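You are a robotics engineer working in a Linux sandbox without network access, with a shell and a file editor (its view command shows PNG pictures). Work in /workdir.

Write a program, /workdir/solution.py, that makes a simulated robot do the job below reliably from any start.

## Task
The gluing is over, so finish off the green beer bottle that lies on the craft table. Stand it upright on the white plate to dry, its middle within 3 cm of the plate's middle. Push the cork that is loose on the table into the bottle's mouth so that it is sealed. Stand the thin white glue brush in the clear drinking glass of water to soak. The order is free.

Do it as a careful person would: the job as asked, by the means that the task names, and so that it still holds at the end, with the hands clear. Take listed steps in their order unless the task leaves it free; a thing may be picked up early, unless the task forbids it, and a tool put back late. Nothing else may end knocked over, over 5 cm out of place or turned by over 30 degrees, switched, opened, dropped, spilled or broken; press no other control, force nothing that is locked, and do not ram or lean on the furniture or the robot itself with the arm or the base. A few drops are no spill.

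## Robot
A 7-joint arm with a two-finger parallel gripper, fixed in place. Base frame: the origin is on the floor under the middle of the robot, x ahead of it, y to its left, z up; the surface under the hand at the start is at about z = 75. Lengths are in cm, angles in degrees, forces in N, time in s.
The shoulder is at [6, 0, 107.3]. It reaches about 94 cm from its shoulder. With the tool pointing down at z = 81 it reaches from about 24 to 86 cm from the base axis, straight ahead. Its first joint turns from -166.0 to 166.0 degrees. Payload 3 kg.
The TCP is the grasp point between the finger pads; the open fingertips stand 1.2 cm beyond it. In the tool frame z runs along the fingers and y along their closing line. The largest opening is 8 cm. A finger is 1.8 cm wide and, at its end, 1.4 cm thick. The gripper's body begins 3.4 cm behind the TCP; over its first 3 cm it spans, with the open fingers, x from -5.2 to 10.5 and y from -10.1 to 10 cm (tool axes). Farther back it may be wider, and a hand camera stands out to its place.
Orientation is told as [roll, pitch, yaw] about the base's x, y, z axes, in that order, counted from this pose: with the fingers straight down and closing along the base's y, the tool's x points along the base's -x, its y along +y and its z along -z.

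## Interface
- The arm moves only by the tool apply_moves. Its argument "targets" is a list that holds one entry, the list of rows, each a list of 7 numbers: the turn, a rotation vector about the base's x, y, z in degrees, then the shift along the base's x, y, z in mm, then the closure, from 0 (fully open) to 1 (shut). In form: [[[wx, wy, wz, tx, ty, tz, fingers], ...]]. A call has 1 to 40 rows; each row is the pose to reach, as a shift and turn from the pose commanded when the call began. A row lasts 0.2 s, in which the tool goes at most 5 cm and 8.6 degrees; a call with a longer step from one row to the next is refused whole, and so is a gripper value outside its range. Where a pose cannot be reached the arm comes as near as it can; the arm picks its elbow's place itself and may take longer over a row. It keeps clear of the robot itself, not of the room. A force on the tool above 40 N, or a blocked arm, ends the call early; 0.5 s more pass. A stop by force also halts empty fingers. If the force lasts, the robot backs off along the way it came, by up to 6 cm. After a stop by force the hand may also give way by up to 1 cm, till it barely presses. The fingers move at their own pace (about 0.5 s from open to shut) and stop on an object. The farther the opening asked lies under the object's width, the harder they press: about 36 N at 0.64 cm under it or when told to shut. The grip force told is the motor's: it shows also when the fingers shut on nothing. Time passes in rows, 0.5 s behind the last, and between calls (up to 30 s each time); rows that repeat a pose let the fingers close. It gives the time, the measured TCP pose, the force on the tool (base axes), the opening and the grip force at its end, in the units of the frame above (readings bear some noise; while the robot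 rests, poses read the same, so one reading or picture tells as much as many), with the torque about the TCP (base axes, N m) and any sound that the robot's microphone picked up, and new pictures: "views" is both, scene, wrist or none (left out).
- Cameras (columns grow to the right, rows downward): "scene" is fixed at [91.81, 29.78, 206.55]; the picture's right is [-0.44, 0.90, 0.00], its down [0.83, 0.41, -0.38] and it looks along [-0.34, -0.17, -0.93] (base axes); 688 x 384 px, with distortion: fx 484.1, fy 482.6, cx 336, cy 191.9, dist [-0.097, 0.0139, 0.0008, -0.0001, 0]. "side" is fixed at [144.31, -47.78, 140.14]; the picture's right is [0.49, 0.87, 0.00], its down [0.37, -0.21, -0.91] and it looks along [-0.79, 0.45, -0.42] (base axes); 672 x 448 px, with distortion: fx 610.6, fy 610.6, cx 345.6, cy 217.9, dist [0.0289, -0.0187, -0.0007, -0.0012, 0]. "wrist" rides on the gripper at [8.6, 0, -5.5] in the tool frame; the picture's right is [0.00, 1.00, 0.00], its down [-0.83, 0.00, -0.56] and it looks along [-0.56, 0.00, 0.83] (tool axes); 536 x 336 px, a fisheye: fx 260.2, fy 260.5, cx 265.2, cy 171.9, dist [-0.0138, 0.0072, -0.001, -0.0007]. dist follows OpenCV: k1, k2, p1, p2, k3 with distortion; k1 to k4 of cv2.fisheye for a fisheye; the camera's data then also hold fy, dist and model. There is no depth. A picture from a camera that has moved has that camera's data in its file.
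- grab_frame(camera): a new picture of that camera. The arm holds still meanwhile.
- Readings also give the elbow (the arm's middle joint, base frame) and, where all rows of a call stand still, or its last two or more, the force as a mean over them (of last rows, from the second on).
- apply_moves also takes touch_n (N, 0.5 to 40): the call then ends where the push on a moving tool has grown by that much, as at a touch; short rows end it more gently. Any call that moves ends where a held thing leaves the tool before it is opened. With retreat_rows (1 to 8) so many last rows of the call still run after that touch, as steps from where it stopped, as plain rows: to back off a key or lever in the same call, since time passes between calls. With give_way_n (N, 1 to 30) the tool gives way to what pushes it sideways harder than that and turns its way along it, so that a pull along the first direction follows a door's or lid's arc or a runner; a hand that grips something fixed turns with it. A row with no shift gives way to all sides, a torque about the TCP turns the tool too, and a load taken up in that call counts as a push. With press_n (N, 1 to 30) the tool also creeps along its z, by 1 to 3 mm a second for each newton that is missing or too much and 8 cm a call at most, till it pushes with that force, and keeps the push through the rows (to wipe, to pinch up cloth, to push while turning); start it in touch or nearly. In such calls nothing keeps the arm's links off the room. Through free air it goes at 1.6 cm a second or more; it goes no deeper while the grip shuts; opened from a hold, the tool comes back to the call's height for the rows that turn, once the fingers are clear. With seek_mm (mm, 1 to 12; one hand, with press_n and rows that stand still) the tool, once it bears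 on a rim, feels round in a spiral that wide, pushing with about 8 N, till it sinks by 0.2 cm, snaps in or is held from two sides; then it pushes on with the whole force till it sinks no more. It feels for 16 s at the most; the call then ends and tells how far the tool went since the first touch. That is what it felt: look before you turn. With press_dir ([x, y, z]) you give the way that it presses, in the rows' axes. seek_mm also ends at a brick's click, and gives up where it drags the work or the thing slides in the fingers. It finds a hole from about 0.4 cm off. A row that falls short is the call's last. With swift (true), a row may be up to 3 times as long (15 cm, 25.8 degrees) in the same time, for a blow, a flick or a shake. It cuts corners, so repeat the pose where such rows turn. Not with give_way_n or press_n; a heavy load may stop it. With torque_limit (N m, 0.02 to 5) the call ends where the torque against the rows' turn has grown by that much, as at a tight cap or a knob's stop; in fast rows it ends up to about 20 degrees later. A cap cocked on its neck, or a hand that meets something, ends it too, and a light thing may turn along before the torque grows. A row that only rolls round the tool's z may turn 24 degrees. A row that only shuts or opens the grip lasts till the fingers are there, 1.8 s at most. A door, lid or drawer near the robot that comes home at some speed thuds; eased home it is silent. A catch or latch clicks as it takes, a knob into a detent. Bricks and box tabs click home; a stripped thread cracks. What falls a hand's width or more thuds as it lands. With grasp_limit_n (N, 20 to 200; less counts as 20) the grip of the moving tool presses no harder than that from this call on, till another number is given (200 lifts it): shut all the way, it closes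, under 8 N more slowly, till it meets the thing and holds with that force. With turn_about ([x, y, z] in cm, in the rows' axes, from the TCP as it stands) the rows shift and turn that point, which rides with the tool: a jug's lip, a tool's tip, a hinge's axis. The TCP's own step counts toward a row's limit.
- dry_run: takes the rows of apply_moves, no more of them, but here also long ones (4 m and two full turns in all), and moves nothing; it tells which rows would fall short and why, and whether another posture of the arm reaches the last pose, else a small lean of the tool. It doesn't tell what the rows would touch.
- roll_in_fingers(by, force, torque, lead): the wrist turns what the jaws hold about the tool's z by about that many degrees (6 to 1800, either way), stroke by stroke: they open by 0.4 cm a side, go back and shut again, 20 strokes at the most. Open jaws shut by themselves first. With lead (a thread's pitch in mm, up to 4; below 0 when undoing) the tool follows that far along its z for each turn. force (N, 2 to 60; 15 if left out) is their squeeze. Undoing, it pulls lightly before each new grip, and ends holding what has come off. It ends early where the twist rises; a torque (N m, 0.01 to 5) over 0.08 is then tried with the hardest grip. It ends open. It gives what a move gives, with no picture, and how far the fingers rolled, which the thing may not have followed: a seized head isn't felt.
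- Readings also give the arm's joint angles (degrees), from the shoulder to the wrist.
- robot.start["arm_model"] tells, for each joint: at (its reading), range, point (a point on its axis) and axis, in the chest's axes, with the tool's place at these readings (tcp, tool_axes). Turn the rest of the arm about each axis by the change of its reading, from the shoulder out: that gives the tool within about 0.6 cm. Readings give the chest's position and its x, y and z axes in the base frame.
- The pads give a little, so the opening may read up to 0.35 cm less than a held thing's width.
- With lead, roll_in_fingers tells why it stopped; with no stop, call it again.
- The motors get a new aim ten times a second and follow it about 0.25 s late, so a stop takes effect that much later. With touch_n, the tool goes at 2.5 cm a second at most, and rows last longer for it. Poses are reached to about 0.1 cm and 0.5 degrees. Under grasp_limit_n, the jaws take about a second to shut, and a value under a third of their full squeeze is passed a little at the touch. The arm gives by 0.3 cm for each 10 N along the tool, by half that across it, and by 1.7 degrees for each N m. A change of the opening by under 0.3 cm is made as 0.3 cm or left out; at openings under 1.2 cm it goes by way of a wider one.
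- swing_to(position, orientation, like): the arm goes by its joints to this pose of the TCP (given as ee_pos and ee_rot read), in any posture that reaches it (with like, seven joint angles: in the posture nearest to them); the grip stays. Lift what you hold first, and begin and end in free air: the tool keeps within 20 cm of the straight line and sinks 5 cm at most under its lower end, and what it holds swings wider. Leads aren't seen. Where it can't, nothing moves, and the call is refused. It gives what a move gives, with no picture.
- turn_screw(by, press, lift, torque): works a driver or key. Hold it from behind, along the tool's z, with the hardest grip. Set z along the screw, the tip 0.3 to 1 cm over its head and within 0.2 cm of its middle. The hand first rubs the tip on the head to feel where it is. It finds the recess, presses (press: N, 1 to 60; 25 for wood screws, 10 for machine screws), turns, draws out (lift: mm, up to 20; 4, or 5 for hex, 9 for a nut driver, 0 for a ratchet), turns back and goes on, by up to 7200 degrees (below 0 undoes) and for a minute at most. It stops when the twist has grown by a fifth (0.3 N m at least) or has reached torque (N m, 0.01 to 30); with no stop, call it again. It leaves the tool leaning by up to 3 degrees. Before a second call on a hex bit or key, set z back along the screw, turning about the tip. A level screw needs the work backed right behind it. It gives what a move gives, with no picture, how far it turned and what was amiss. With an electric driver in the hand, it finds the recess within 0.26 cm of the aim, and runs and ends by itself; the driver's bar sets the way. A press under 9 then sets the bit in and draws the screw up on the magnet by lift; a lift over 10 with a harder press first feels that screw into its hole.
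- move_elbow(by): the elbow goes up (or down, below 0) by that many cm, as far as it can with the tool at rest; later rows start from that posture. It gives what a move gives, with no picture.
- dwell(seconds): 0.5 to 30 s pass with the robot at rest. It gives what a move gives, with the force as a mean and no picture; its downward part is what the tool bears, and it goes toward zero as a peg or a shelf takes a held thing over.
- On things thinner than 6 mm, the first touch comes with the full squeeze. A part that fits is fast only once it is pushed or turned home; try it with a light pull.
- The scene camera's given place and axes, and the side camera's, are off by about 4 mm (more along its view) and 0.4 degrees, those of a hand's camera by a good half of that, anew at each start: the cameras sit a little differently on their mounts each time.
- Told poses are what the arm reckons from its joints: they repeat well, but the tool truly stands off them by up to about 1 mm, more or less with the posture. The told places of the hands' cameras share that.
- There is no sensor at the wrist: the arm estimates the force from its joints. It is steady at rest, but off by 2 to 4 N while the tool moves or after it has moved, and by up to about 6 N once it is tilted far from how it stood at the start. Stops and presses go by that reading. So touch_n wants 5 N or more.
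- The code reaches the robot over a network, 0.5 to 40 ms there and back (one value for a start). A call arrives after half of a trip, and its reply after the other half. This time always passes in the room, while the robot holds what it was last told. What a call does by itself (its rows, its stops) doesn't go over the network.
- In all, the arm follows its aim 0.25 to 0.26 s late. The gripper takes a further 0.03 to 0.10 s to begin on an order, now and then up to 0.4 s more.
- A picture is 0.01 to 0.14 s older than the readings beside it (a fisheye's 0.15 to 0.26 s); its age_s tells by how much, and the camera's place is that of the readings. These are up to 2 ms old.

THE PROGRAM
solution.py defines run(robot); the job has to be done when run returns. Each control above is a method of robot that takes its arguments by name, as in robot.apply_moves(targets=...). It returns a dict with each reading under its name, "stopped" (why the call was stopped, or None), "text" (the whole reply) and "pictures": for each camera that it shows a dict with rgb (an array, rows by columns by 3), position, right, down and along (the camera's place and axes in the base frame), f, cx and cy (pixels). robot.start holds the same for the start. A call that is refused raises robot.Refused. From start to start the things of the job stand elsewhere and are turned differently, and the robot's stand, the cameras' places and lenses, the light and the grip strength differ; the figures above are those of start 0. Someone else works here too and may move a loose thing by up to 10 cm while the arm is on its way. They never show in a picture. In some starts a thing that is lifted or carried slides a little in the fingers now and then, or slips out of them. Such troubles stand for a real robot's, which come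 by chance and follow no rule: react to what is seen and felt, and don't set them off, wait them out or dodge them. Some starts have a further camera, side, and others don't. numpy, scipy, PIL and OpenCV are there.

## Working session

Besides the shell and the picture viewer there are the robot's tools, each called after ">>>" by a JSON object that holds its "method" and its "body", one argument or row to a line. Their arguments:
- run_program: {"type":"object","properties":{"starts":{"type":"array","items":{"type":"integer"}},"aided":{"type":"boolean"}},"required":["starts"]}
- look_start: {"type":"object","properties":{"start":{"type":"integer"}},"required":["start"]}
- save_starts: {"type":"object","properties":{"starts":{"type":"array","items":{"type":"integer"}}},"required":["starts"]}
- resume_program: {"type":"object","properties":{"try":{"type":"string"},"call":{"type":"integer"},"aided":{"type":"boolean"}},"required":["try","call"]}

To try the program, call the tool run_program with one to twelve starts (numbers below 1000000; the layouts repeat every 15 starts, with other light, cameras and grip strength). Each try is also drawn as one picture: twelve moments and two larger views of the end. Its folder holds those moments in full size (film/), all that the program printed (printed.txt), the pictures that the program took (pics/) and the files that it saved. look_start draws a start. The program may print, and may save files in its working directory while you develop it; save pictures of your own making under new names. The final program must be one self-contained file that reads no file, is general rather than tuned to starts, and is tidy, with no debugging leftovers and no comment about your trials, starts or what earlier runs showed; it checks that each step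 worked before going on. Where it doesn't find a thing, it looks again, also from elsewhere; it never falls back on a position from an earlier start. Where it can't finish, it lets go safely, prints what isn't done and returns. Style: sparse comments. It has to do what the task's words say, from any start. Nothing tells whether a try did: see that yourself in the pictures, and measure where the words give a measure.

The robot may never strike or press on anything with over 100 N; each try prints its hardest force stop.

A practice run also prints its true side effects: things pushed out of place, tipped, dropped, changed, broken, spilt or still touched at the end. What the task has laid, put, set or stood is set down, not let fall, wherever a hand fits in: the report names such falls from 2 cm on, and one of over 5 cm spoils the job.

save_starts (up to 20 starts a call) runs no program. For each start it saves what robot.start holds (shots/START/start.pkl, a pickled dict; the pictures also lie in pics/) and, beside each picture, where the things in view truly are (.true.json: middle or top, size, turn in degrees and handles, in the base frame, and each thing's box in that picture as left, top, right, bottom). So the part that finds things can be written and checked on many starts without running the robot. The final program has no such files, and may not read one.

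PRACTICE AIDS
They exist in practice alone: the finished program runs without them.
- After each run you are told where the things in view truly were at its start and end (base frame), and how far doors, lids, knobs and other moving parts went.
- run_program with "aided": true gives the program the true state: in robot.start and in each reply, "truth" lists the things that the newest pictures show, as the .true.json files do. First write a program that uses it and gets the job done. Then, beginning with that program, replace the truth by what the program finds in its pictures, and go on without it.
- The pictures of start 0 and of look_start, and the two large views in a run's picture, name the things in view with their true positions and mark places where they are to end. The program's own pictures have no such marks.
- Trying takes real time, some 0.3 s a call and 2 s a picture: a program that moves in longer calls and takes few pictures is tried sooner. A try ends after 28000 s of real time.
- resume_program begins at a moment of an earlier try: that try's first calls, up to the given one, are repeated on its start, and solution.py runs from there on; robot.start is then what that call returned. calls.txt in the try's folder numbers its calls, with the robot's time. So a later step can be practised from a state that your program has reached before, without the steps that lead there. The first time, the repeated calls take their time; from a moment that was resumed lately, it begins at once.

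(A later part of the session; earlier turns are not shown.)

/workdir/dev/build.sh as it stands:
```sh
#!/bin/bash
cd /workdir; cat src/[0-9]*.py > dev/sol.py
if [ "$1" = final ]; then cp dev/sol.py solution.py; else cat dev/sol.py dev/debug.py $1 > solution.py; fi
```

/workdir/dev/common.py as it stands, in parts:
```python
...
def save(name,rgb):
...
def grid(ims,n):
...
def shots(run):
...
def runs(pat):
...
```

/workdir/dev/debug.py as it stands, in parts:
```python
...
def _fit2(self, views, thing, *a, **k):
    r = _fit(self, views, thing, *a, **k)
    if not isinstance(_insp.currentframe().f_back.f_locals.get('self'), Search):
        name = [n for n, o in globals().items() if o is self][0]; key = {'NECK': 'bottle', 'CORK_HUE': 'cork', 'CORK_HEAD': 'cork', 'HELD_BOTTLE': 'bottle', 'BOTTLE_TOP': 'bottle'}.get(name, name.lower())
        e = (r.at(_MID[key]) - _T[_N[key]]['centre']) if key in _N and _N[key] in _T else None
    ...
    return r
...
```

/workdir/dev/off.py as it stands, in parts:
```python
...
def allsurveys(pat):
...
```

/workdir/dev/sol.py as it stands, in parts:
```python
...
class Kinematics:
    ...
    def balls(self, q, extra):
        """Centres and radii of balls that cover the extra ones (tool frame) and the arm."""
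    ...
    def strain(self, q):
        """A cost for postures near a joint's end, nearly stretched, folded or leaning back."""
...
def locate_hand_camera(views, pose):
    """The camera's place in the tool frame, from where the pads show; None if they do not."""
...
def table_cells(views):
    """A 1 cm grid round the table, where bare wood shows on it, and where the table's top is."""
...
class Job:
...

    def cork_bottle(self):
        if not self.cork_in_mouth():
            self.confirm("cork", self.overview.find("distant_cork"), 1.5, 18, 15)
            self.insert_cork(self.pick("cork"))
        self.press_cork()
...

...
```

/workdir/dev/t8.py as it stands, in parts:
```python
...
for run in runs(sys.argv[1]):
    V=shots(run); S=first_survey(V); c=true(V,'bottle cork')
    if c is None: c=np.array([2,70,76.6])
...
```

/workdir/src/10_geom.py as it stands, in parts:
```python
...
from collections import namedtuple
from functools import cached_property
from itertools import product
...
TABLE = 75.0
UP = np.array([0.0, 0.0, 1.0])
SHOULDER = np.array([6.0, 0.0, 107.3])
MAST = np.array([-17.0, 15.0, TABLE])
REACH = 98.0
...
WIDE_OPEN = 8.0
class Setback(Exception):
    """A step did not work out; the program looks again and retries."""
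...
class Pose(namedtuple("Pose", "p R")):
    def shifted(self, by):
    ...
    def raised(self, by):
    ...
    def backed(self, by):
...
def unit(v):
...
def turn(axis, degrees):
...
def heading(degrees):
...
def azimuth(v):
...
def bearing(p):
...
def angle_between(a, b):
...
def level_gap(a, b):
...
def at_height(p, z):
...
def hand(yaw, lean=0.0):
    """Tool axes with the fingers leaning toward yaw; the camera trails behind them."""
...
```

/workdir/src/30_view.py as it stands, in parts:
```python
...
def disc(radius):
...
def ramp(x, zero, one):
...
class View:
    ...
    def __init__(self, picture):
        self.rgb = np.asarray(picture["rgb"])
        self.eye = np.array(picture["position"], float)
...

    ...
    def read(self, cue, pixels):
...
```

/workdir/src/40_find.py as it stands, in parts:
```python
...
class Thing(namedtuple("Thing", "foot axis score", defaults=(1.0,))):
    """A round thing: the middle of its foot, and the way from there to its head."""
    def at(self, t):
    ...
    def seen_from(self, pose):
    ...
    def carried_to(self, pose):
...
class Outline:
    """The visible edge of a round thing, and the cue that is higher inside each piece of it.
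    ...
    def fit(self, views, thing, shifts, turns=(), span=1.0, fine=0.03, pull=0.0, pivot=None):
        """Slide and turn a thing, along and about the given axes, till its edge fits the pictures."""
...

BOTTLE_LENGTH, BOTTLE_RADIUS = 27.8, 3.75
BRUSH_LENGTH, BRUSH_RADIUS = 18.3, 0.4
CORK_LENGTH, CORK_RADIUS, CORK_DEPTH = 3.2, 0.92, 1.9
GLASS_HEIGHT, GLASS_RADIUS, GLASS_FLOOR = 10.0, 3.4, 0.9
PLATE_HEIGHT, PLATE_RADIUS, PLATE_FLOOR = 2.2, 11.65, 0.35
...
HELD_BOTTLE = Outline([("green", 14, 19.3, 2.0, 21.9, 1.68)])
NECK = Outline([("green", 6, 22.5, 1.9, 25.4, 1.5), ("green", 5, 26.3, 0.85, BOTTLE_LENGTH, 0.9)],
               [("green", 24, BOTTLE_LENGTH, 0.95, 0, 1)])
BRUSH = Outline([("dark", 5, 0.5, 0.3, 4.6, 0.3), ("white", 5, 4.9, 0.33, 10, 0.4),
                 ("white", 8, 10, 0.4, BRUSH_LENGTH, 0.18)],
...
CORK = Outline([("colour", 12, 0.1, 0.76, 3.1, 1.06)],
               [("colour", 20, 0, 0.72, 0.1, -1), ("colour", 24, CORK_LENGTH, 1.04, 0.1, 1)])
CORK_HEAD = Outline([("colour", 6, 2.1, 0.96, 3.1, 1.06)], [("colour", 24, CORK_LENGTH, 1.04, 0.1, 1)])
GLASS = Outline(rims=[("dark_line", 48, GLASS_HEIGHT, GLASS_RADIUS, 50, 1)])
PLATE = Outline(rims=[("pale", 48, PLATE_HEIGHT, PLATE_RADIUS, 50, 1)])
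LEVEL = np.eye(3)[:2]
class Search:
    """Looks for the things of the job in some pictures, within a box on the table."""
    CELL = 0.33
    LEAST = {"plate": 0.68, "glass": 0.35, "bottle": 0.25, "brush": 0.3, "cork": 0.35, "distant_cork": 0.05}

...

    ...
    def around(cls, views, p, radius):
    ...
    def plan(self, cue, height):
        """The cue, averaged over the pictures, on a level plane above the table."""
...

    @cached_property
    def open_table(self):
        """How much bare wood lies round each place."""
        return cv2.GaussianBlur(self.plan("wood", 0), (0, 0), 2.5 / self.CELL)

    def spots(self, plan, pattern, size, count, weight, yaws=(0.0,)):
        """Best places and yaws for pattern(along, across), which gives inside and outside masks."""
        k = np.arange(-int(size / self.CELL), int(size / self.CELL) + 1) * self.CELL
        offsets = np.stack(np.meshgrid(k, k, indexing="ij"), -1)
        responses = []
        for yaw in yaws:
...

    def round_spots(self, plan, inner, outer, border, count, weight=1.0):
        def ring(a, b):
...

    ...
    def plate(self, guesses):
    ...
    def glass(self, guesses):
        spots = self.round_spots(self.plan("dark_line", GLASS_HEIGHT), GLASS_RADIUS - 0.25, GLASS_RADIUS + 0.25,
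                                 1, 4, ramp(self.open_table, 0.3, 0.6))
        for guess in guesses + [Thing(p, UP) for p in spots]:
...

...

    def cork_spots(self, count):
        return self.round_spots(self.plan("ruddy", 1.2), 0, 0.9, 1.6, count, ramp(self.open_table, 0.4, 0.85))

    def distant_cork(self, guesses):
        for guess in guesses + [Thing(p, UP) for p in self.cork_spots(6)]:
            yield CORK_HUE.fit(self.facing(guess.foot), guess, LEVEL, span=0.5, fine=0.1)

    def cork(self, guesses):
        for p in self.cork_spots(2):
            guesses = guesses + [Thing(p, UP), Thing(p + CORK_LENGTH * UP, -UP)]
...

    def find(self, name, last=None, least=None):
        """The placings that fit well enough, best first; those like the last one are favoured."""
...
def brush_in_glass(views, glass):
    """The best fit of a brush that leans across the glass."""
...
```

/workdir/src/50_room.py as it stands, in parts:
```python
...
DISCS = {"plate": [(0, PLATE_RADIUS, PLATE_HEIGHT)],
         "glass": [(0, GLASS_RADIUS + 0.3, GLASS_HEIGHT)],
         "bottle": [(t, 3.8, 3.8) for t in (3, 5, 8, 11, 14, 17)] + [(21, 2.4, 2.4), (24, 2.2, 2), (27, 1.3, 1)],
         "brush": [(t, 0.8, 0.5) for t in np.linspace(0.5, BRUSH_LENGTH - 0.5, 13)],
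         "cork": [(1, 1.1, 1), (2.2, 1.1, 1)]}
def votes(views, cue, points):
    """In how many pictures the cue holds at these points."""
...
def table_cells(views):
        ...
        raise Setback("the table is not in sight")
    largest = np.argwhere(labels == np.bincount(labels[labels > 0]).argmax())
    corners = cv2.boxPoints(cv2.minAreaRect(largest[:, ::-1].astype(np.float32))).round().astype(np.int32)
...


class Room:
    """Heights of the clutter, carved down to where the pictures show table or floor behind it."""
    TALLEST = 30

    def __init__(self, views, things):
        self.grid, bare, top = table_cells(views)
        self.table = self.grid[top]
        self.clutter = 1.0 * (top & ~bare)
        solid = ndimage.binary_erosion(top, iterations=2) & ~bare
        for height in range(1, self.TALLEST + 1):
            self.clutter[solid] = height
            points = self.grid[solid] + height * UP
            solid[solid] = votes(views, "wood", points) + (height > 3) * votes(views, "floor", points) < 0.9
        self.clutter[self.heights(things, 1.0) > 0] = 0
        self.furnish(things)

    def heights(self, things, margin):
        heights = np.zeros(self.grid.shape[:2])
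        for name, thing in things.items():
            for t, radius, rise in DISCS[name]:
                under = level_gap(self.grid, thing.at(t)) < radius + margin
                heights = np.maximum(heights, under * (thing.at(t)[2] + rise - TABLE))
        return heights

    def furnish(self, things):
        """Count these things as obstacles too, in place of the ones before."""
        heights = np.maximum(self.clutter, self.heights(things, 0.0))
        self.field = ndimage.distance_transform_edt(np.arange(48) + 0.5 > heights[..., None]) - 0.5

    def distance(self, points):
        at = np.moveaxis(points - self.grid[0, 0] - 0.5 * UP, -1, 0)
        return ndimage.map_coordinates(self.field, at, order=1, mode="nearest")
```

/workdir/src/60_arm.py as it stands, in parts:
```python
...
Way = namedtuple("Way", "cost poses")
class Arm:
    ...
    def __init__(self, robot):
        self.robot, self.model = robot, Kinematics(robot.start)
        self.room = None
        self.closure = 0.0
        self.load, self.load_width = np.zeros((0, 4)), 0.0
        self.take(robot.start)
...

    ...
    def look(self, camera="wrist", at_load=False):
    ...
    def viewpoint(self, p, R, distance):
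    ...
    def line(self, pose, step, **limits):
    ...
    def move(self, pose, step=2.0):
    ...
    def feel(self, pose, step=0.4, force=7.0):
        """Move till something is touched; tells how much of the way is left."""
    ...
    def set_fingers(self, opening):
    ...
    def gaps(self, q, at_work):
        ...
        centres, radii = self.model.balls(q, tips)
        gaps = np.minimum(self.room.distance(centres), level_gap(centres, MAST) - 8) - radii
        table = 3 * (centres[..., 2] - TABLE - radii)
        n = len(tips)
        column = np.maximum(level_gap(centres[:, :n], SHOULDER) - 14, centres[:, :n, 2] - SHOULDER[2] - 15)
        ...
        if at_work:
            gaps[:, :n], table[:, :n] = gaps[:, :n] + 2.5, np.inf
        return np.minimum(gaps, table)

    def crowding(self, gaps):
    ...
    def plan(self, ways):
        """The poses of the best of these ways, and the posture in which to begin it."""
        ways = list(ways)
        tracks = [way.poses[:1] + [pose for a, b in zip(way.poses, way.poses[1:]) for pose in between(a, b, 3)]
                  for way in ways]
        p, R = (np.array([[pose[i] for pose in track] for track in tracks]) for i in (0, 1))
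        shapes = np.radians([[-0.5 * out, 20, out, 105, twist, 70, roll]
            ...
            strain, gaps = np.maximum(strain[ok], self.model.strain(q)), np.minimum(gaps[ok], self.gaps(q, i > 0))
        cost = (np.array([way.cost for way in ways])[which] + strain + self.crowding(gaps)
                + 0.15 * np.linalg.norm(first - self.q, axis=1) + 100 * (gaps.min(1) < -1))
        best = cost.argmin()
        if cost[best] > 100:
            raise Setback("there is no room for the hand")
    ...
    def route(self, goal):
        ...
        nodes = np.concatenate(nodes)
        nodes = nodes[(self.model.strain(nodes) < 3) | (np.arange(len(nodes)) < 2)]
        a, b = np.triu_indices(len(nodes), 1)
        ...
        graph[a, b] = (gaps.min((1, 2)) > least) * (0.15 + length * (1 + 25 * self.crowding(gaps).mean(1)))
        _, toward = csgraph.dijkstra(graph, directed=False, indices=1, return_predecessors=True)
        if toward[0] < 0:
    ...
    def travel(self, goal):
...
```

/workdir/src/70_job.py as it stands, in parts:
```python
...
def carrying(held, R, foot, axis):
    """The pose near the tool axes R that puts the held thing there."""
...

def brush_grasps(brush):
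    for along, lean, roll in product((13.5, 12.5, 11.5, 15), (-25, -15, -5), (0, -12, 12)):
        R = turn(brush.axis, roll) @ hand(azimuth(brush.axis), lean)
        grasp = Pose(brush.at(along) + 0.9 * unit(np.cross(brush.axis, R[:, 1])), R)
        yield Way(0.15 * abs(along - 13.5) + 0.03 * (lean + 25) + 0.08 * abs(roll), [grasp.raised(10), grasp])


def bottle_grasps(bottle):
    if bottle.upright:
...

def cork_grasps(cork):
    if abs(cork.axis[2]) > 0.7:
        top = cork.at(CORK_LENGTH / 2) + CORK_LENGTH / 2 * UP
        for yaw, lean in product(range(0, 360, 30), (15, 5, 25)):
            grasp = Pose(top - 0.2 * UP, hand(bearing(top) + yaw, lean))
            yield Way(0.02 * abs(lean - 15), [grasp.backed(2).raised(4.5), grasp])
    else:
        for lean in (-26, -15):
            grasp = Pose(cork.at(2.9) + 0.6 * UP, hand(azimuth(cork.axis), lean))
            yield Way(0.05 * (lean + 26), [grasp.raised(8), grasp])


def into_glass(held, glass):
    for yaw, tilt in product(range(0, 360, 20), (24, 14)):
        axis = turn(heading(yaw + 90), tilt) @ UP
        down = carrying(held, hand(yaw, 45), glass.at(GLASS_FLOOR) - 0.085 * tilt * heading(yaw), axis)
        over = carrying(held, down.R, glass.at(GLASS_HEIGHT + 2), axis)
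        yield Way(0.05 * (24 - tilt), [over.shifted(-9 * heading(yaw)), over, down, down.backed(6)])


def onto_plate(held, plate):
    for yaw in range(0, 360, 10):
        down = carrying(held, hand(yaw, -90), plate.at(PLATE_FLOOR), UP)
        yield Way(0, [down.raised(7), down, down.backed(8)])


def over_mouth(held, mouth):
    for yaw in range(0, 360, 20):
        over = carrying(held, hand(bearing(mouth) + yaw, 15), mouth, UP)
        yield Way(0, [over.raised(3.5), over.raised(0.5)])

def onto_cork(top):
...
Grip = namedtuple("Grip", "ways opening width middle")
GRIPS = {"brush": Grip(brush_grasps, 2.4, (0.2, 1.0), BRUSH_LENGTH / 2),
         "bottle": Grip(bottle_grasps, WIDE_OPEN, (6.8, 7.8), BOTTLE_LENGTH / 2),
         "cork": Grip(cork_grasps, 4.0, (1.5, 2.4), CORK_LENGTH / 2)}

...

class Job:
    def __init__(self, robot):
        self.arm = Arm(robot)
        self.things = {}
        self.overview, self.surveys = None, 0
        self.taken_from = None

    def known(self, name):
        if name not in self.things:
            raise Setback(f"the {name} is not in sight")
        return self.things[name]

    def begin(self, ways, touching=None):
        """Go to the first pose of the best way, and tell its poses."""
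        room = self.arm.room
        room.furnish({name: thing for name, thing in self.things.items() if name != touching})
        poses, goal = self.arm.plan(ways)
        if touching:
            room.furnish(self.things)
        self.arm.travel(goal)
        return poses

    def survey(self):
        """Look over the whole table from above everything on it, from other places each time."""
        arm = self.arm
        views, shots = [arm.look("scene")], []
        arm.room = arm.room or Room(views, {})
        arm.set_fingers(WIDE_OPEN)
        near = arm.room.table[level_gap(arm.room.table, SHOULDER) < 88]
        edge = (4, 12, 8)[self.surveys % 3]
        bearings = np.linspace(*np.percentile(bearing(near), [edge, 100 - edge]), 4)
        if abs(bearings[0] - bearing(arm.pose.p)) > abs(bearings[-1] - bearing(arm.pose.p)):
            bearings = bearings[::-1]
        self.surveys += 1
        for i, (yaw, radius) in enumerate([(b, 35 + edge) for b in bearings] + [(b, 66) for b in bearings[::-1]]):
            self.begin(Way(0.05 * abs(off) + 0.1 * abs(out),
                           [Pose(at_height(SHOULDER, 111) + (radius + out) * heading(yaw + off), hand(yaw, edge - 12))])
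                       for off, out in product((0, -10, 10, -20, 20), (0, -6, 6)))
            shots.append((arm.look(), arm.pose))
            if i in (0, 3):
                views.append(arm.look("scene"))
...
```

```bash
cd /workdir; python3 - <<'EOF'
import re
def sub(f,a,b,n=1):
    s=open(f).read(); assert a in s,(f,a); open(f,'w').write(s.replace(a,b,n))
f='src/30_view.py'
sub(f,'''    @cached_property
    def dark(self):''','''    @cached_property
    def speck(self):
        """Brown that is darker and redder than the few centimetres round it."""
        window = 2 * int(np.clip(2 * self.focal[0] / (self.eye[2] - TABLE), 12, 70)) + 1
        rgb = cv2.GaussianBlur(self.rgb.astype(np.float32), (0, 0), 0.6) + 8
        r, g, _ = np.moveaxis(np.log(rgb / (cv2.medianBlur(self.rgb, window) + 8.0)), -1, 0)
        return self.brown * ramp(g, -0.05, -0.4) * ramp(r - g, 0.02, 0.14)

    @cached_property
    def dark(self):''')
sub(f,'self.rgb = np.asarray(picture["rgb"])','self.rgb = np.ascontiguousarray(picture["rgb"], np.uint8)')
f='src/40_find.py'
s=open(f).read()
a=s.index('    def spots(self'); b=s.index('    def round_spots')
s=s[:a]+'''    def peaks(self, response, count, apart):
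        response[level_gap(self.grid, SHOULDER) > REACH] = -1
        for _ in range(count):
            cell = np.unravel_index(response.argmax(), response.shape)
            yield cell
            response[level_gap(self.grid, self.grid[cell]) < apart] = -1

    def spots(self, plan, pattern, size, count, weight, yaws=(0.0,)):
        """Best places and yaws for pattern(along, across), which gives inside and outside masks."""
        k = np.arange(-int(size / self.CELL), int(size / self.CELL) + 1) * self.CELL
        offsets = np.stack(np.meshgrid(k, k, indexing="ij"), -1)
        responses = []
        for yaw in yaws:
            inside, outside = pattern(offsets @ heading(yaw)[:2], offsets @ heading(yaw + 90)[:2])
            responses.append(cv2.filter2D(plan, -1, inside / inside.sum() - outside / outside.sum()))
        response, which = np.max(responses, 0) * weight, np.argmax(responses, 0)
        return [(self.grid[cell], yaws[which[cell]]) for cell in self.peaks(response, count, 0.7 * size)]

'''+s[b:]
a=s.index('    def cork_spots'); b=s.index('    def cork(self')
s=s[:a]+'''    def cork_spots(self, count):
        """Brown specks that lie by themselves on the table or the plate."""
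        specks = cv2.GaussianBlur(self.plan("speck", CORK_RADIUS), (0, 0), 1)
        alone = specks - cv2.dilate(specks, disc(12) - np.pad(disc(8), 4))
        ground = self.open_table + cv2.GaussianBlur(self.plan("white", 0), (0, 0), 2.5 / self.CELL)
        return [self.grid[cell] for cell in self.peaks((alone + 0.2 * specks) * ramp(ground, 0.3, 0.7), count, 4)]

'''+s[b:]
s=s.replace(', "distant_cork": 0.05','')
s=s.replace('''CORK_HEAD = Outline([("colour", 6, 2.1, 0.96, 3.1, 1.06)], [("colour", 24, CORK_LENGTH, 1.04, 0.1, 1)])
''','')
open(f,'w').write(s)
EOF
bash dev/build.sh; cd dev; cat > t9.py <<'EOF'
from off import *
from multiprocessing import Pool
def f(i):
    name,S,T=A[i]
    if 'bottle cork' not in T: return None
    c=np.array(T['bottle cork']['centre'])
    if c[2]>80: return None
    g,_,top=table_cells(S); ov=Search(S,g[top].min(0),g[top].max(0))
    return '%.1f'%level_gap(ov.cork_spots(1)[0],c)
A=list(allsurveys('007,008'))
with Pool(2) as p: print(*[r for r in p.map(f,range(len(A))) if r])
for run in runs('007,008'):
    V=shots(run); out=[]
    W=[v for v in V if 'cork_bottle' in v.where and 'mouth' not in v.where and 'insert' not in v.where]
    i=0
    while i<len(W):
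        G=W[i:i+2] if 'inspect' in W[i].where else W[i:i+1]; i+=len(G)
        if 'bottle cork' not in G[-1].T: continue
        c=np.array(G[-1].T['bottle cork']['centre']); v=G[-1]
        aim=v.eye+v.axes[2]*(76.5-v.eye[2])/v.axes[2][2]
        if c[2]>80 or v.eye[2]>100: continue
        real=level_gap(aim,c)<10
        S=Search.around(G,c if real else aim,14); r=S.find('cork',None,0.01)
        out.append('%s%d %.2f/%.2f e%.1f z%.1f'%('T' if real else 'F',len(G),r[0].score,r[1].score,level_gap(r[0].at(1.6),c),r[0].axis[2]) if real else 'F%d %.2f'%(len(G),r[0].score))
    print(run,' | '.join(out))
EOF
OMP_NUM_THREADS=1 python3 t9.py
```

```text
0.3 0.5 0.7 0.4 0.5 0.4 0.5 0.4 0.3 0.3 0.3 0.6 0.3 0.3 0.3 0.3 0.5 0.3 0.6 0.5 0.6 1.7 1.6 0.5 0.4 0.8 0.8 0.8 0.7 0.6 0.4 0.5 0.4 0.3 0.6 0.7 0.6
007_start0 T2 0.72/0.58 e0.1 z1.0 | T1 0.56/0.47 e0.1 z1.0
007_start1 T2 0.72/0.58 e0.0 z1.0 | T1 0.64/0.63 e0.1 z1.0 | F1 0.47 | T1 0.64/0.63 e0.1 z1.0 | F1 0.47
007_start2 T2 0.73/0.59 e0.1 z1.0 | T1 0.64/0.62 e0.1 z1.0
007_start3 T2 0.70/0.59 e0.1 z1.0 | T1 0.58/0.48 e0.1 z1.0
007_start4 T2 0.69/0.48 e0.0 z1.0 | T1 0.54/0.46 e0.1 z1.0
007_start5 
007_start7 
007_start8 
008_start5 T2 0.63/0.46 e0.1 z1.0 | F2 0.37 | F2 0.32 | T2 0.69/0.52 e0.1 z1.0 | F2 0.32 | F1 0.14
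008_start6 T2 0.73/0.59 e0.0 z1.0 | T1 0.65/0.60 e0.0 z1.0 | F2 0.62 | F2 0.66 | F1 0.35 | F2 0.54 | F2 0.64 | F2 0.47
008_start7 T2 0.75/0.62 e0.1 z1.0 | T1 0.49/0.37 e0.2 z1.0
008_start8 
008_start9 F2 0.50 | F1 0.64
008_start10 
008_start11 
008_start13 F2 0.34 | F2 0.57 | T2 0.66/0.53 e0.1 z1.0 | T1 0.66/0.58 e0.1 z1.0
```

```bash
cd /workdir/dev; cat > t9.py <<'EOF'
from off import *
def resp(self):
    specks = cv2.GaussianBlur(self.plan("speck", CORK_RADIUS), (0, 0), 1.5)
    alone = specks - cv2.dilate(specks, disc(12) - np.pad(disc(8), 4))
    ground = np.maximum(self.open_table , cv2.GaussianBlur(self.plan("white", 0), (0, 0), 2.5 / self.CELL))
    return (alone + 0.2 * specks) * ramp(ground, 0.3, 0.7)
for run in runs('007,008'):
    V=shots(run); out=[]
    W=[v for v in V if 'cork_bottle' in v.where and 'mouth' not in v.where and 'insert' not in v.where]
    i=0
    while i<len(W):
        G=W[i:i+2] if 'inspect' in W[i].where else W[i:i+1]; i+=len(G)
        if 'bottle cork' not in G[-1].T: continue
        c=np.array(G[-1].T['bottle cork']['centre']); v=G[-1]
        aim=v.eye+v.axes[2]*(76.5-v.eye[2])/v.axes[2][2]
        if c[2]>80 or v.eye[2]>100: continue
        real=level_gap(aim,c)<10
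        S=Search.around(G,c if real else aim,14); r=resp(S); near=level_gap(S.grid,c)<3
        out.append('T%d %.2f/%.2f'%(len(G),r[near].max(),r[~near].max()) if real else 'F%d %.2f'%(len(G),r[~near].max()))
    if out: print(run,' | '.join(out))
o=[]
for name,S,T in allsurveys('007,008'):
    if 'bottle cork' not in T: continue
    c=np.array(T['bottle cork']['centre'])
    if c[2]>80: continue
    g,_,top=table_cells(S); S=Search(S,g[top].min(0),g[top].max(0)); r=resp(S); near=level_gap(S.grid,c)<3; r[level_gap(S.grid,SHOULDER)>REACH]=0
    o.append('%.2f/%.2f'%(r[near].max(),r[~near].max()))
print(*o)
EOF
OMP_NUM_THREADS=1 python3 t9.py
```

```text
007_start0 T2 0.61/0.79 | T1 0.48/0.00
007_start1 T2 0.67/0.75 | T1 0.80/0.60 | F1 0.12 | T1 0.80/0.61 | F1 0.13
007_start2 T2 0.70/0.82 | T1 0.78/0.57
007_start3 T2 0.69/0.78 | T1 0.58/0.00
007_start4 T2 0.60/0.23 | T1 0.59/0.10
008_start5 T2 0.71/0.32 | F2 0.12 | F2 0.12 | T2 0.60/0.25 | F2 0.14 | F1 0.00
008_start6 T2 0.67/0.85 | T1 0.80/0.73 | F2 0.25 | F2 0.19 | F1 0.11 | F2 0.17 | F2 0.23 | F2 0.11
008_start7 T2 0.68/0.78 | T1 0.31/0.22
008_start9 F2 0.17 | F1 0.35
008_start13 F2 0.31 | F2 0.31 | T2 0.66/0.13 | T1 0.81/0.20
0.68/0.39 0.65/0.20 0.60/0.16 0.62/0.19 0.58/0.16 0.62/0.36 0.74/0.27 0.61/0.17 0.65/0.21 0.64/0.24 0.57/0.17 0.60/0.20 0.72/0.16 0.57/0.13 0.56/0.18 0.61/0.16 0.55/0.21 0.61/0.18 0.65/0.21 0.64/0.17 0.63/0.22 0.50/0.18 0.54/0.18 0.60/0.22 0.62/0.46 0.59/0.32 0.60/0.42 0.71/0.27 0.63/0.19 0.72/0.17 0.58/0.17 0.55/0.15 0.63/0.19 0.70/0.45 0.68/0.26 0.64/0.18 0.69/0.17
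```

```bash
cd /workdir/dev; cat > t10.py <<'EOF'
from off import *
ims=[]
for run in ['007_start0','008_start6']:
    V=shots(run)
    W=[v for v in V if 'cork_bottle' in v.where and 'mouth' not in v.where and 'insert' not in v.where][:3]
    for v in W[1:]: ims+=[cv2.resize(x,None,fx=.55,fy=.55,interpolation=cv2.INTER_AREA) for x in (v.rgb,(v.speck*v.clear*255).astype(np.uint8))]
save('m.png',grid(ims,4))
EOF
python3 t10.py
```

```text
(no output)
```

View /workdir/view/m.png

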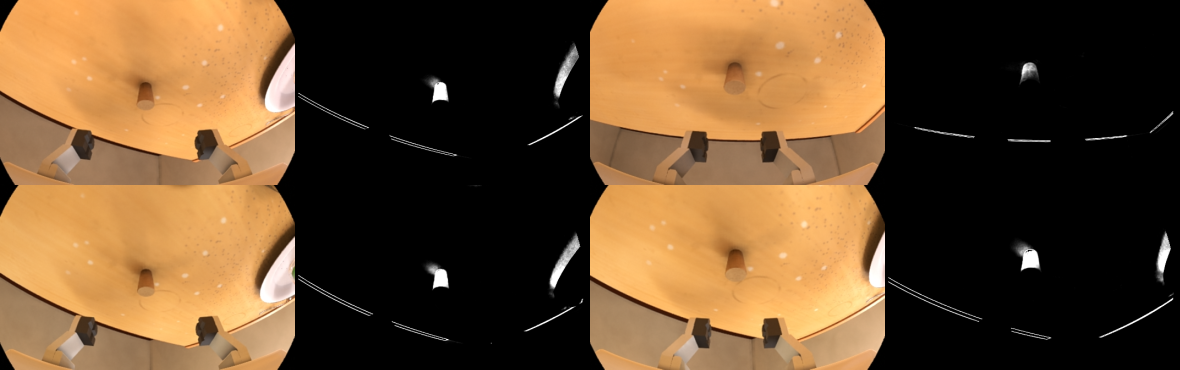

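```bash
cd /workdir; cat > dev/ed.py <<'EOF'
def sub(f,a,b,n=1):
    f='/workdir/'+f; s=open(f).read(); assert a in s,(f,a); open(f,'w').write(s.replace(a,b,n))
def cut(f,a,b,new):
    f='/workdir/'+f; s=open(f).read(); i=s.index(a); j=s.index(b,i) if b else len(s); open(f,'w').write(s[:i]+new+s[j:])
EOF
cd dev; python3 - <<'EOF'
from ed import *
f='src/40_find.py'
cut(f,'    def cork_spots','    def cork(self','''    def cork_spots(self, count):
        """Brown specks that lie by themselves on the table or the plate."""
        specks = cv2.GaussianBlur(self.plan("speck", CORK_RADIUS), (0, 0), 1.5)
        beside = cv2.dilate(specks, disc(12) - np.pad(disc(8), 4), borderType=cv2.BORDER_REPLICATE)
        alone = (1.2 * specks - beside) * ramp(np.maximum(self.ground("wood"), self.ground("white")), 0.3, 0.7)
        return [self.grid[cell] for cell in self.peaks(alone, count, 4) if alone[cell] > 0.22]

''')
cut(f,'    @cached_property\n    def open_table','    def peaks','''    def ground(self, cue):
        """How much of the cue lies round each place."""
        return cv2.GaussianBlur(self.plan(cue, 0), (0, 0), 2.5 / self.CELL)

''')
sub(f,'ramp(self.open_table, 0.3, 0.6)','ramp(self.ground("wood"), 0.3, 0.6)')
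sub(f,'for p in self.cork_spots(2):','for p in self.cork_spots(3):')

f='src/50_room.py'
cut(f,'    largest = np.argwhere','class Room','''    largest = labels == np.bincount(labels[labels > 0]).argmax()
    yaw = cv2.minAreaRect(np.argwhere(largest).astype(np.float32))[2]
    top = np.ones(bare.shape, bool)
    for way in (heading(yaw), heading(yaw + 90)):
        strip = (grid @ way + 200).astype(int)
        filled = ndimage.uniform_filter1d(1.0 * np.bincount(strip[largest], minlength=400), 3)
        inside = np.flatnonzero(filled > 0.25 * filled.max())
        top &= (strip >= inside[0]) & (strip <= inside[-1])
    box = ndimage.find_objects(cv2.dilate(top.astype(np.uint8), disc(12)))[0]
    return grid[box], bare[box], top[box]


''')
cut(f,'class Room',None,'''class Room:
    """Heights of the clutter, carved down to where the pictures show table or floor behind it."""
    TALLEST = 30

    def __init__(self, views, things):
        self.grid, bare, self.top = table_cells(views)
        self.clutter = 1.0 * (self.top & ~bare)
        solid = ndimage.binary_erosion(self.top, iterations=2) & ~bare
        for height in range(1, self.TALLEST + 1):
            self.clutter[solid] = height
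            points = self.grid[solid] + height * UP
            solid[solid] = votes(views, "wood", points) + (height > 3) * votes(views, "floor", points) < 0.9
        self.clutter[self.heights(things, 1.0) > 0] = 0
        self.to_clutter = self.distances(self.clutter)
        self.furnish(things)

    def heights(self, things, margin):
        heights = np.zeros(self.top.shape)
        for name, thing in things.items():
            for t, radius, rise in DISCS[name]:
                under = level_gap(self.grid, thing.at(t)) < radius + margin
                heights = np.maximum(heights, under * (thing.at(t)[2] + rise - TABLE))
        return heights

    @staticmethod
    def distances(heights):
        return ndimage.distance_transform_edt(np.arange(48) + 0.5 > heights[..., None]) - 0.5

    def furnish(self, things):
        """Count these things as obstacles too, in place of the ones before."""
        heights = self.heights(things, 0.0)
        self.to_things = self.distances(heights) if heights.max() > 0.5 else self.to_clutter + 99
        self.elbow_room = ndimage.distance_transform_edt(self.top & (heights + self.clutter < 1.5))

    def gaps(self, centres, radii):
        """Free space round these balls. The carving overstates the clutter, so overlap with it counts less."""
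        at = np.moveaxis(centres - self.grid[0, 0] - 0.5 * UP, -1, 0)
        things, clutter = (ndimage.map_coordinates(field, at, order=1, mode="nearest") - radii
                           for field in (self.to_things, self.to_clutter))
        clutter = np.minimum(clutter, level_gap(centres, MAST) - 6 - radii)
        return np.minimum(things, np.maximum(clutter, clutter / 8))


''')

f='src/60_arm.py'
sub(f,'''        self.room = None
''','''        self.room = None
        self.variety, self.rng = 0.0, np.random.default_rng(0)
''')
sub(f,'''        gaps = np.minimum(self.room.distance(centres), level_gap(centres, MAST) - 8) - radii
        table = 3 * (centres[..., 2] - TABLE - radii)
''','''        gaps, table = self.room.gaps(centres, radii), 3 * (centres[..., 2] - TABLE - radii)
''')
sub(f,'gaps[:, :n] + 2.5, np.inf','np.maximum(3 * gaps[:, :n] + 1.5, 0), np.inf')
cut(f,'        cost = (np.array([way','        best = ','''        cost = np.array([way.cost + self.variety * self.rng.random() for way in ways])[which]
        cost += strain + self.crowding(gaps) + 0.15 * np.linalg.norm(first - self.q, axis=1)
        cost[gaps.min(1) < -1] = np.inf
''')
sub(f,'if cost[best] > 100:','if cost[best] > 80:')
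cut(f,'        nodes = nodes[(self.model.strain','        _, toward','''        strain = np.r_[0, 0, self.model.strain(nodes[2:])]
        a, b = np.triu_indices(len(nodes), 1)
        gaps = self.gaps(np.linspace(nodes[a], nodes[b], 30, axis=1).reshape(-1, 7), False).reshape(len(a), 30, -1)
        least = gaps.min((1, 2))
        length = np.linalg.norm((nodes[a] - nodes[b]) * [1, 1, 1, 1, 0.5, 0.5, 0.3], axis=1)
        cost = 0.15 + length * (1 + 25 * self.crowding(gaps).mean(1)) + 20 * np.maximum(1.5 - least, 0)
        passable = (least > min(self.gaps(nodes[:2], False).min() - 0.5, -1)) & (np.maximum(strain[a], strain[b]) < 4)
        graph = np.zeros((len(nodes), len(nodes)))
        graph[a, b] = passable * (cost + strain[a] + strain[b])
''')

f='src/70_job.py'
cut(f,'def brush_grasps','def bottle_grasps','''def brush_grasps(brush):
    for along, lean, roll in product((14.5, 15.5, 13, 11.5), (-25, -15, -5), (0, -12, 12)):
        R = turn(brush.axis, roll) @ hand(azimuth(brush.axis), lean)
        grasp = Pose(brush.at(along) + 0.9 * unit(np.cross(brush.axis, R[:, 1])), R)
        yield Way(0.25 * abs(along - 14.5) + 0.03 * (lean + 25) + 0.08 * abs(roll), [grasp.raised(10), grasp])


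''')
cut(f,'def cork_grasps','def into_glass','''def cork_grasps(cork):
    """By its head if that can be done; else anyhow, to set it down where it can."""
    middle, lying = cork.at(CORK_LENGTH / 2), abs(cork.axis[2]) < 0.7
    for lean in (-26, -15) if lying else ():
        grasp = Pose(cork.at(2.9) + 0.65 * UP, hand(azimuth(cork.axis), lean))
        yield Way(0.05 * (lean + 26), [grasp.raised(8), grasp])
    for yaw, lean in product(range(0, 360, 20), (15, 5, 25, 31) if cork.axis[2] > -0.7 else (25, 31)):
        R = hand(bearing(middle) + yaw, lean)
        grasp = Pose(middle + (0.8 if lying else 1.4) * UP - 0.5 * R[:, 2] * [1, 1, 0], R)
        yield Way(8 * lying + 0.02 * abs(lean - 15), [grasp.backed(2).raised(4.5), grasp])


def by_its_head(cork):
    return cork.axis[2] < -0.1 and cork.foot @ cork.axis < -2.4


def down_again(pose, cost=0.0):
    return Way(cost, [pose.raised(7), pose, pose.backed(7)])


def onto_open_table(room, pose):
    """Like this pose, at places that are roomy and easy to reach."""
    places, roomy = room.grid[::5, ::5], room.elbow_room[::5, ::5]
    handy = (roomy > 4) & (np.abs(level_gap(places, SHOULDER) - 55) < 15)
    for p, space in zip(places[handy], roomy[handy]):
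        R = turn(UP, bearing(p) - bearing(pose.p)) @ pose.R
        yield down_again(Pose(at_height(p, pose.p[2]), R), 0.5 * max(15 - space, 0) + 0.01 * level_gap(p, pose.p))


''')
sub(f,'Grip(brush_grasps, 2.4,','Grip(brush_grasps, 1.6,')
sub(f,'Grip(cork_grasps, 4.0, (1.5, 2.4)','Grip(cork_grasps, 4.8, (1.4, 3.9)')
cut(f,'class Job',None,'''class Job:
    TRIES = 5

    def __init__(self, robot):
        self.arm = Arm(robot)
        self.troubles = (Setback, robot.Refused)
        self.things = {}
        self.overview, self.surveys = None, 0
        self.taken_from = None
        self.pressed = False

    def known(self, name):
        if name not in self.things:
            raise Setback(f"the {name} is not in sight")
        return self.things[name]

    def begin(self, ways, touching=None):
        """Go to the first pose of the best way, and tell its poses."""
        room = self.arm.room
        room.furnish({name: thing for name, thing in self.things.items() if name != touching})
        poses, goal = self.arm.plan(ways)
        if touching:
            room.furnish(self.things)
        self.arm.travel(goal)
        return poses

    def survey(self):
        """Look over the whole table from above everything on it, from other places each time."""
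        arm = self.arm
        views, shots = [arm.look("scene")], []
        arm.room = arm.room or Room(views, {})
        arm.set_fingers(WIDE_OPEN)
        near = arm.room.grid[arm.room.top & (level_gap(arm.room.grid, SHOULDER) < 88)]
        edge = (4, 12, 8)[self.surveys % 3]
        bearings = np.linspace(*np.percentile(bearing(near), [edge, 100 - edge]).clip(-95, 95), 4)
        if abs(bearings[0] - bearing(arm.pose.p)) > abs(bearings[-1] - bearing(arm.pose.p)):
            bearings = bearings[::-1]
        self.surveys += 1
        for i, (yaw, radius) in enumerate([(b, 35 + edge) for b in bearings] + [(b, 66) for b in bearings[::-1]]):
            self.begin(Way(0.05 * abs(off) + 0.1 * abs(out),
                           [Pose(at_height(SHOULDER, 111) + (radius + out) * heading(yaw + off), hand(yaw, edge - 12))])
                       for off, out in product((0, -10, 10, -20, 20), (0, -6, 6)))
            shots.append((arm.look(), arm.pose))
            if i in (0, 3):
                views.append(arm.look("scene"))
        eye = locate_hand_camera([view for view, _ in shots], arm.pose)
        if eye is not None:
            arm.eye = eye
        for view, pose in shots:
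            view.eye = pose.p + pose.R @ arm.eye
            views.append(view)
        grid, _, top = table_cells(views)
        self.overview = Search(views, grid[top].min(0), grid[top].max(0))
        for name in ("plate", "glass", "bottle", "brush"):
            last = self.things.get(name)
            if not (name == "brush" and last and last.axis[2] > 0.5):
                self.note(name, self.overview.find(name, last))
        arm.room = Room(views, self.things)

    def note(self, name, found):
        """Keep the best placing of a thing; it is forgotten if there is none."""
        self.things.pop(name, None)
        if found:
            self.things[name] = found[0]
        return self.things.get(name)

    def update(self, name, views, near, last=None):
        radius = 16 if name in ("glass", "cork") else 24
        return self.note(name, Search.around(views, near, radius).find(name, last))

    def inspect(self, p, distance, lean):
        """Two close pictures of a place, from different sides."""
        views = []
        for side in sorted((-35, 35), key=lambda side: self.arm.pose.R[:, 0] @ heading(bearing(p) + side)):
            self.begin(Way(0.02 * abs(yaw) + 0.03 * abs(more) + 3 * (far - 1),
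                           [self.arm.viewpoint(p, hand(bearing(p) + side + yaw, lean + more), far * distance)])
                       for yaw, more, far in product((0, -20, 20), (0, -15, 15), (1, 1.25, 1.6)))
            views.append(self.arm.look())
        return views

    def confirm(self, name, places, distance, lean):
        """Look closely at each place till the thing is found."""
        for p in places:
            views = self.inspect(p, distance, lean)
            if self.update(name, views, p):
                return views
        raise Setback(f"the {name} is not in sight")

    def approach(self, name):
        """Hover over a thing till it is seen where it was expected; tells the grasp and the way in."""
        grip = GRIPS[name]
        for _ in range(4):
            before = self.known(name)
            hover, grasp = self.begin(grip.ways(before), touching=name)
            self.update(name, [self.arm.look()], before.at(grip.middle), before)
            thing = self.known(name)
            if level_gap(thing.at(grip.middle), before.at(grip.middle)) < 1.2 and thing.axis @ before.axis > 0.99:
                return carrying(before.seen_from(grasp), grasp.R, thing.foot, thing.axis), unit(grasp.p - hover.p)
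        raise Setback(f"the {name} does not keep still")

    def pick(self, name):
        """Lift a thing; tells how it lies in the tool's frame."""
        arm, grip = self.arm, GRIPS[name]
        arm.set_fingers(grip.opening)
        grasp, way_in = self.approach(name)
        arm.move(grasp.shifted(-(1.5 + grip.width[1] / 2) * way_in))
        if name == "brush":
            there = arm.feel(grasp.raised(-0.3), 0.2, 6) < 0.75
            arm.move(arm.pose.raised(0.12))
        else:
            there = arm.feel(grasp, 0.4, 8) < 0.9
        if there:
            arm.set_fingers(0)
        if not there or not grip.width[0] < arm.opening < grip.width[1]:
            arm.set_fingers(grip.opening)
            arm.move(grasp.shifted(-8 * way_in))
            raise Setback(f"the fingers missed the {name}" if there else f"something is in the way at the {name}")
        held = self.things.pop(name).seen_from(arm.pose)
        held = Thing(held.foot * [1, 0, 1], unit(held.axis * [1, 0, 1]))
        arm.load = np.array([[*held.at(t), radius] for t, radius, _ in DISCS[name]])
        arm.load_width, self.taken_from = arm.opening, arm.pose
        arm.move(arm.pose.raised(7))
        return held

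    def set_down(self, ways):
        arm = self.arm
        _, down, _ = self.begin(ways)
        arm.move(down.raised(2.5))
        arm.feel(down.raised(-1.2), 0.2, 7)
        arm.set_fingers(min(arm.opening + 1.5, WIDE_OPEN))
        arm.move(arm.pose.backed(7), 1.0)

    def put_back(self):
        if self.arm.load_width:
            self.set_down([down_again(self.taken_from, -5), *onto_open_table(self.arm.room, self.taken_from)])

    def check_hold(self, outline, held, view, shifts, **how):
        """How the held thing lies now, should it have slid or turned in the fingers."""
        pose = self.arm.pose
        seen = outline.fit([view], held.carried_to(pose), np.reshape(shifts, (-1, 3)) @ pose.R.T,
                           [pose.R[:, 1], np.cross(pose.R[:, 1], pose.R @ held.axis)],
                           pivot=-held.foot @ held.axis, fine=0.02, **how)
        return seen.seen_from(pose) if seen.score > 0.25 else held

    def brush_soaks(self):
        glasses = self.overview.find("glass", self.things.get("glass"), least=0.1)
        glasses = [self.things["glass"], *glasses] if "glass" in self.things else glasses
        views = self.confirm("glass", [glass.at(GLASS_HEIGHT) for glass in glasses], 26, 0)
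        brush = brush_in_glass(views, self.things["glass"])
        if brush.score > 0.22:
            self.things["brush"] = brush
        elif "brush" in self.things and self.things["brush"].axis[2] > 0.5:
            del self.things["brush"]
        return brush.score > 0.22

    def soak_brush(self):
        arm = self.arm
        held = self.pick("brush")
        for _ in range(4):
            before = self.known("glass")
            _, over, down, _ = self.begin(into_glass(held, before), touching="glass")
            if not self.update("glass", [arm.look()], before.foot, before):
                self.confirm("glass", [before.at(GLASS_HEIGHT)], 36, 10)
            elif level_gap(self.things["glass"].foot, before.foot) < 0.8:
                break
        else:
            raise Setback("the glass does not keep still")
        arm.move(over)
        if arm.feel(down, 0.5, 8) > 3:
            arm.move(over)
            raise Setback("the brush did not go into the glass")
        arm.set_fingers(2.4)
        self.things["brush"] = held.carried_to(arm.pose)
        arm.move(arm.pose.backed(6))

    def bottle_stands(self):
        bottle, plate = self.known("bottle"), self.known("plate")
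        if not bottle.upright:
            return False
        views = self.inspect((bottle.at(24) + plate.foot) / 2, 40, 10)
        bottle = self.update("bottle", views, bottle.foot, bottle)
        plate = self.update("plate", views, plate.foot, plate)
        return bool(bottle and plate and bottle.upright and level_gap(bottle.foot, plate.foot) < 2.4)

    def stand_bottle(self):
        arm = self.arm
        plate = self.known("plate")
        held = self.pick("bottle")
        for _ in range(4):
            _, down, _ = self.begin(onto_plate(held, plate), touching="plate")
            held = self.check_hold(HELD_BOTTLE, held, arm.look(at_load=True), [], span=0.7)
            views = [arm.look(camera) for camera in arm.fixed_cameras]
            seen = Search.around(views, plate.foot, 24).find("plate", plate, least=0.4)
            if seen and level_gap(seen[0].foot, plate.foot) > 1.8:
                plate = self.note("plate", seen)
            elif angle_between(arm.pose.R @ held.axis, UP) < 4:
                break
        down = carrying(held, down.R, plate.at(PLATE_FLOOR), UP)
        arm.move(down.raised(3), 1.0)
        if not 0.3 < arm.feel(down.raised(-1.8), 0.2, 8) < 2.9:
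            arm.move(down.raised(7))
            raise Setback("the bottle did not come to rest on the plate's floor")
        arm.set_fingers(WIDE_OPEN)
        self.things["bottle"] = Thing(plate.at(PLATE_FLOOR), UP)
        arm.move(arm.pose.backed(8), 1.0)

    def cork_in_mouth(self):
        bottle = self.known("bottle")
        if not bottle.upright:
            raise Setback("the bottle is not standing")
        views = self.inspect(bottle.at(BOTTLE_LENGTH), 16, 15)
        bottle = self.things["bottle"] = NECK.fit(views, bottle, np.diag([1, 1, 0.1]), span=0.6, fine=0.02, pull=0.01)
        if bottle.score < 0.12:
            raise Setback("the bottle's neck is not where it was")
        return votes(views, "green", bottle.at(BOTTLE_LENGTH - 0.1)[None])[0] < 0.4

    def bottle_sealed(self):
        return self.pressed and self.cork_in_mouth()

    def fetch_cork(self):
        places = self.overview.cork_spots(4)
        for _ in range(4):
            self.confirm("cork", [at_height(p, TABLE + 1.5) for p in places], 18, 15)
            held = self.pick("cork")
            if by_its_head(held):
                return held
            p, R = self.taken_from
            if (R @ held.axis)[2] < -0.7 and p[2] > TABLE + 2.5:  # it stood on its head: lay it over
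                R = turn(R[:, 1], 52) @ R
            self.set_down(onto_open_table(self.arm.room, Pose(p, R)))
            places = [self.arm.pose.backed(-7).p]
        raise Setback("the cork could not be taken by its head")

    def insert_cork(self, held):
        arm, bottle = self.arm, self.known("bottle")
        for offset in [0 * UP, 0 * UP, *(0.25 * heading(np.arange(0, 360, 60)))]:
            self.begin(over_mouth(held, bottle.at(BOTTLE_LENGTH)))
            view = arm.look(at_load=True)
            held = self.check_hold(CORK, held, view, np.eye(3), span=0.2, pull=0.1)
            seen = NECK.fit([view], bottle, LEVEL, span=0.4, fine=0.02)
            if seen.score < 0.12 or level_gap(seen.foot, bottle.foot) > 1.2:
                raise Setback("the bottle's neck is not where it was")
            mouth = bottle.at(BOTTLE_LENGTH) + ((seen.foot - bottle.foot) / 2).clip(-0.1, 0.1) + offset
            over = carrying(held, arm.pose.R, mouth, UP)
            arm.move(over.raised(1.2), 1.0)
            arm.move(over.raised(0.6), 1.0)
            if arm.feel(over.raised(-1.4), 0.15, 7) < 0.7:
                arm.set_fingers(4)
                arm.move(arm.pose.raised(4))
                return
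            arm.move(over.raised(3.5))
        raise Setback("the cork did not go into the mouth")

    def press_cork(self):
        arm = self.arm
        arm.set_fingers(0)
        for force in (22, 32):
            _, press = self.begin(onto_cork(self.known("bottle").at(BOTTLE_LENGTH - CORK_DEPTH + CORK_LENGTH)))
            reply = arm.line(press.raised(-2), 0.15, touch_n=force)
            height = arm.pose.p[2] - press.p[2]
            arm.move(arm.pose.raised(5))
            if abs(height) < 0.6 and ("snap" in reply["text"] or force > 30):
                return
        raise Setback("the cork did not go home")

    def cork_bottle(self):
        self.pressed = False
        if not self.cork_in_mouth():
            self.insert_cork(self.fetch_cork())
        self.press_cork()
        self.pressed = True

    def attempt(self, step, holds):
        """Do a step till the pictures show that it holds, with a new survey after each setback."""
        for setbacks in range(self.TRIES):
            self.arm.variety = 0.3 * setbacks
            try:
                self.put_back()
                if self.overview is None:
                    self.survey()
                if not holds():
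                    step()
                    if not holds():
                        raise Setback("it does not look done")
                return True
            except self.troubles as trouble:
                print(f"{step.__name__}: {trouble}")
                self.overview = None
        return False

    def let_go(self):
        """Put back what is still held, or failing that lower it onto what lies below."""
        arm = self.arm
        with suppress(*self.troubles):
            self.put_back()
        with suppress(*self.troubles):
            if arm.load_width:
                arm.feel(Pose(at_height(arm.pose.p, TABLE), arm.pose.R), 1.0)
                arm.set_fingers(WIDE_OPEN)
                arm.move(arm.pose.backed(7), 1.0)


def run(robot):
    job = Job(robot)
    for _ in range(2):  # the second round makes sure that everything still holds
        soaks = job.attempt(job.soak_brush, job.brush_soaks)
        stands = job.attempt(job.stand_bottle, job.bottle_stands)
        sealed = stands and job.attempt(job.cork_bottle, job.bottle_sealed)
    job.let_go()
    undone = [what for what, done in (("the brush is not standing in the glass", soaks),
                                      ("the bottle is not standing on the plate's middle", stands),
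                                      ("the bottle is not corked", sealed)) if not done]
    print("Not done: " + "; ".join(undone) if undone else "Done.")
''')
sub('src/10_geom.py','from functools','from contextlib import suppress\nfrom functools')
sub('src/60_arm.py','''        ways = list(ways)
''','''        ways = list(ways)
        if not ways:
            raise Setback("there is no place for it")
''')
EOF
cd ..; bash dev/build.sh; cd dev; cat > t10.py <<'EOF'
from off import *
for run in runs('008'):
    V=shots(run); W=[v for v in V if 'cork_in_mouth' in v.where]; o=[]
    for i in range(0,len(W)-1,2):
        c=np.array(W[i].T['beer bottle']['centre']); b=Thing(np.array([c[0]+.2,c[1]-.2,75.35]),UP)
        r=NECK.fit(W[i:i+2], b, np.diag([1, 1, 0.1]), span=0.6, fine=0.02, pull=0.01)
        o.append('%s s%.2f e%s g%.2f'%('C' if W[i+1].T['bottle cork']['centre'][2]>100 else 'e',r.score,r.at(13.9)-c,votes(W[i:i+2],'green',r.at(27.7)[None])[0]))
    print(run,*o)
EOF
python3 t10.py
```

```text
008_start5 e s0.58 e[ 0.   -0.05  0.01] g2.00 e s0.56 e[-0.02 -0.07 -0.04] g2.00 e s0.52 e[-0.01 -0.12  0.01] g2.00
008_start6 e s0.53 e[0.12 0.05 0.03] g2.00 e s0.55 e[ 0.03 -0.08 -0.01] g2.00 e s0.55 e[ 0.06 -0.04 -0.03] g2.00
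008_start7 e s0.53 e[ 0.16 -0.01 -0.01] g2.00 C s0.18 e[-0.19 -0.31 -0.1 ] g0.00
008_start8
008_start9 e s0.50 e[0.07 0.02 0.04] g2.00 e s0.49 e[ 0.07 -0.01  0.03] g2.00 e s0.49 e[ 0.07  0.04 -0.01] g2.00
008_start10
008_start11 e s0.63 e[ 0.14 -0.06 -0.01] g2.00 e s0.62 e[-0.04 -0.07 -0.02] g2.00 e s0.62 e[-0.   -0.06 -0.01] g2.00
008_start13 e s0.56 e[ 0.12  0.11 -0.04] g2.00 e s0.60 e[ 0.05  0.05 -0.04] g2.00 C s0.20 e[-0.74  0.24 -0.07] g0.00
```

```bash
cd /workdir/dev; python3 - <<'EOF'
from ed import *
sub('src/40_find.py','BRUSH = Outline','''CORKED_NECK = Outline([("green", 6, 22.5, 1.9, 25.4, 1.5), ("colour", 6, 27.9, 0.96, 29, 1.06)],
                      [("colour", 24, CORKED_LENGTH, 1.04, 0.1, 1)])
BRUSH = Outline''')
sub('src/40_find.py','BOTTLE_LENGTH, BOTTLE_RADIUS = 27.8, 3.75','BOTTLE_LENGTH, BOTTLE_RADIUS, CORKED_LENGTH = 27.8, 3.75, 29.1')
sub('src/40_find.py','CORK_LENGTH, CORK_RADIUS, CORK_DEPTH = 3.2, 0.92, 1.9','CORK_LENGTH, CORK_RADIUS = 3.2, 0.92')
f='src/70_job.py'
sub(f,'BOTTLE_LENGTH - CORK_DEPTH + CORK_LENGTH','CORKED_LENGTH')
cut(f,'        bottle = self.things["bottle"] = NECK','    def bottle_sealed','''        empty = votes(views, "green", bottle.at(BOTTLE_LENGTH - 0.1)[None])[0] > 0.4
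        outline = NECK if empty else CORKED_NECK
        seen = outline.fit(views, bottle, np.diag([1, 1, 0.5]), span=0.5, fine=0.02, pull=0.02)
        if seen.score < 0.25 or np.linalg.norm(seen.foot - bottle.foot) > 1:
            raise Setback("the bottle's neck is not where it was")
        self.things["bottle"] = seen
        return not empty

''')
sub('dev/debug.py',"'CORK_HEAD': 'cork'","'CORKED_NECK': 'bottle'")
EOF
cd ..; bash dev/build.sh
```

```text
(no output)
```

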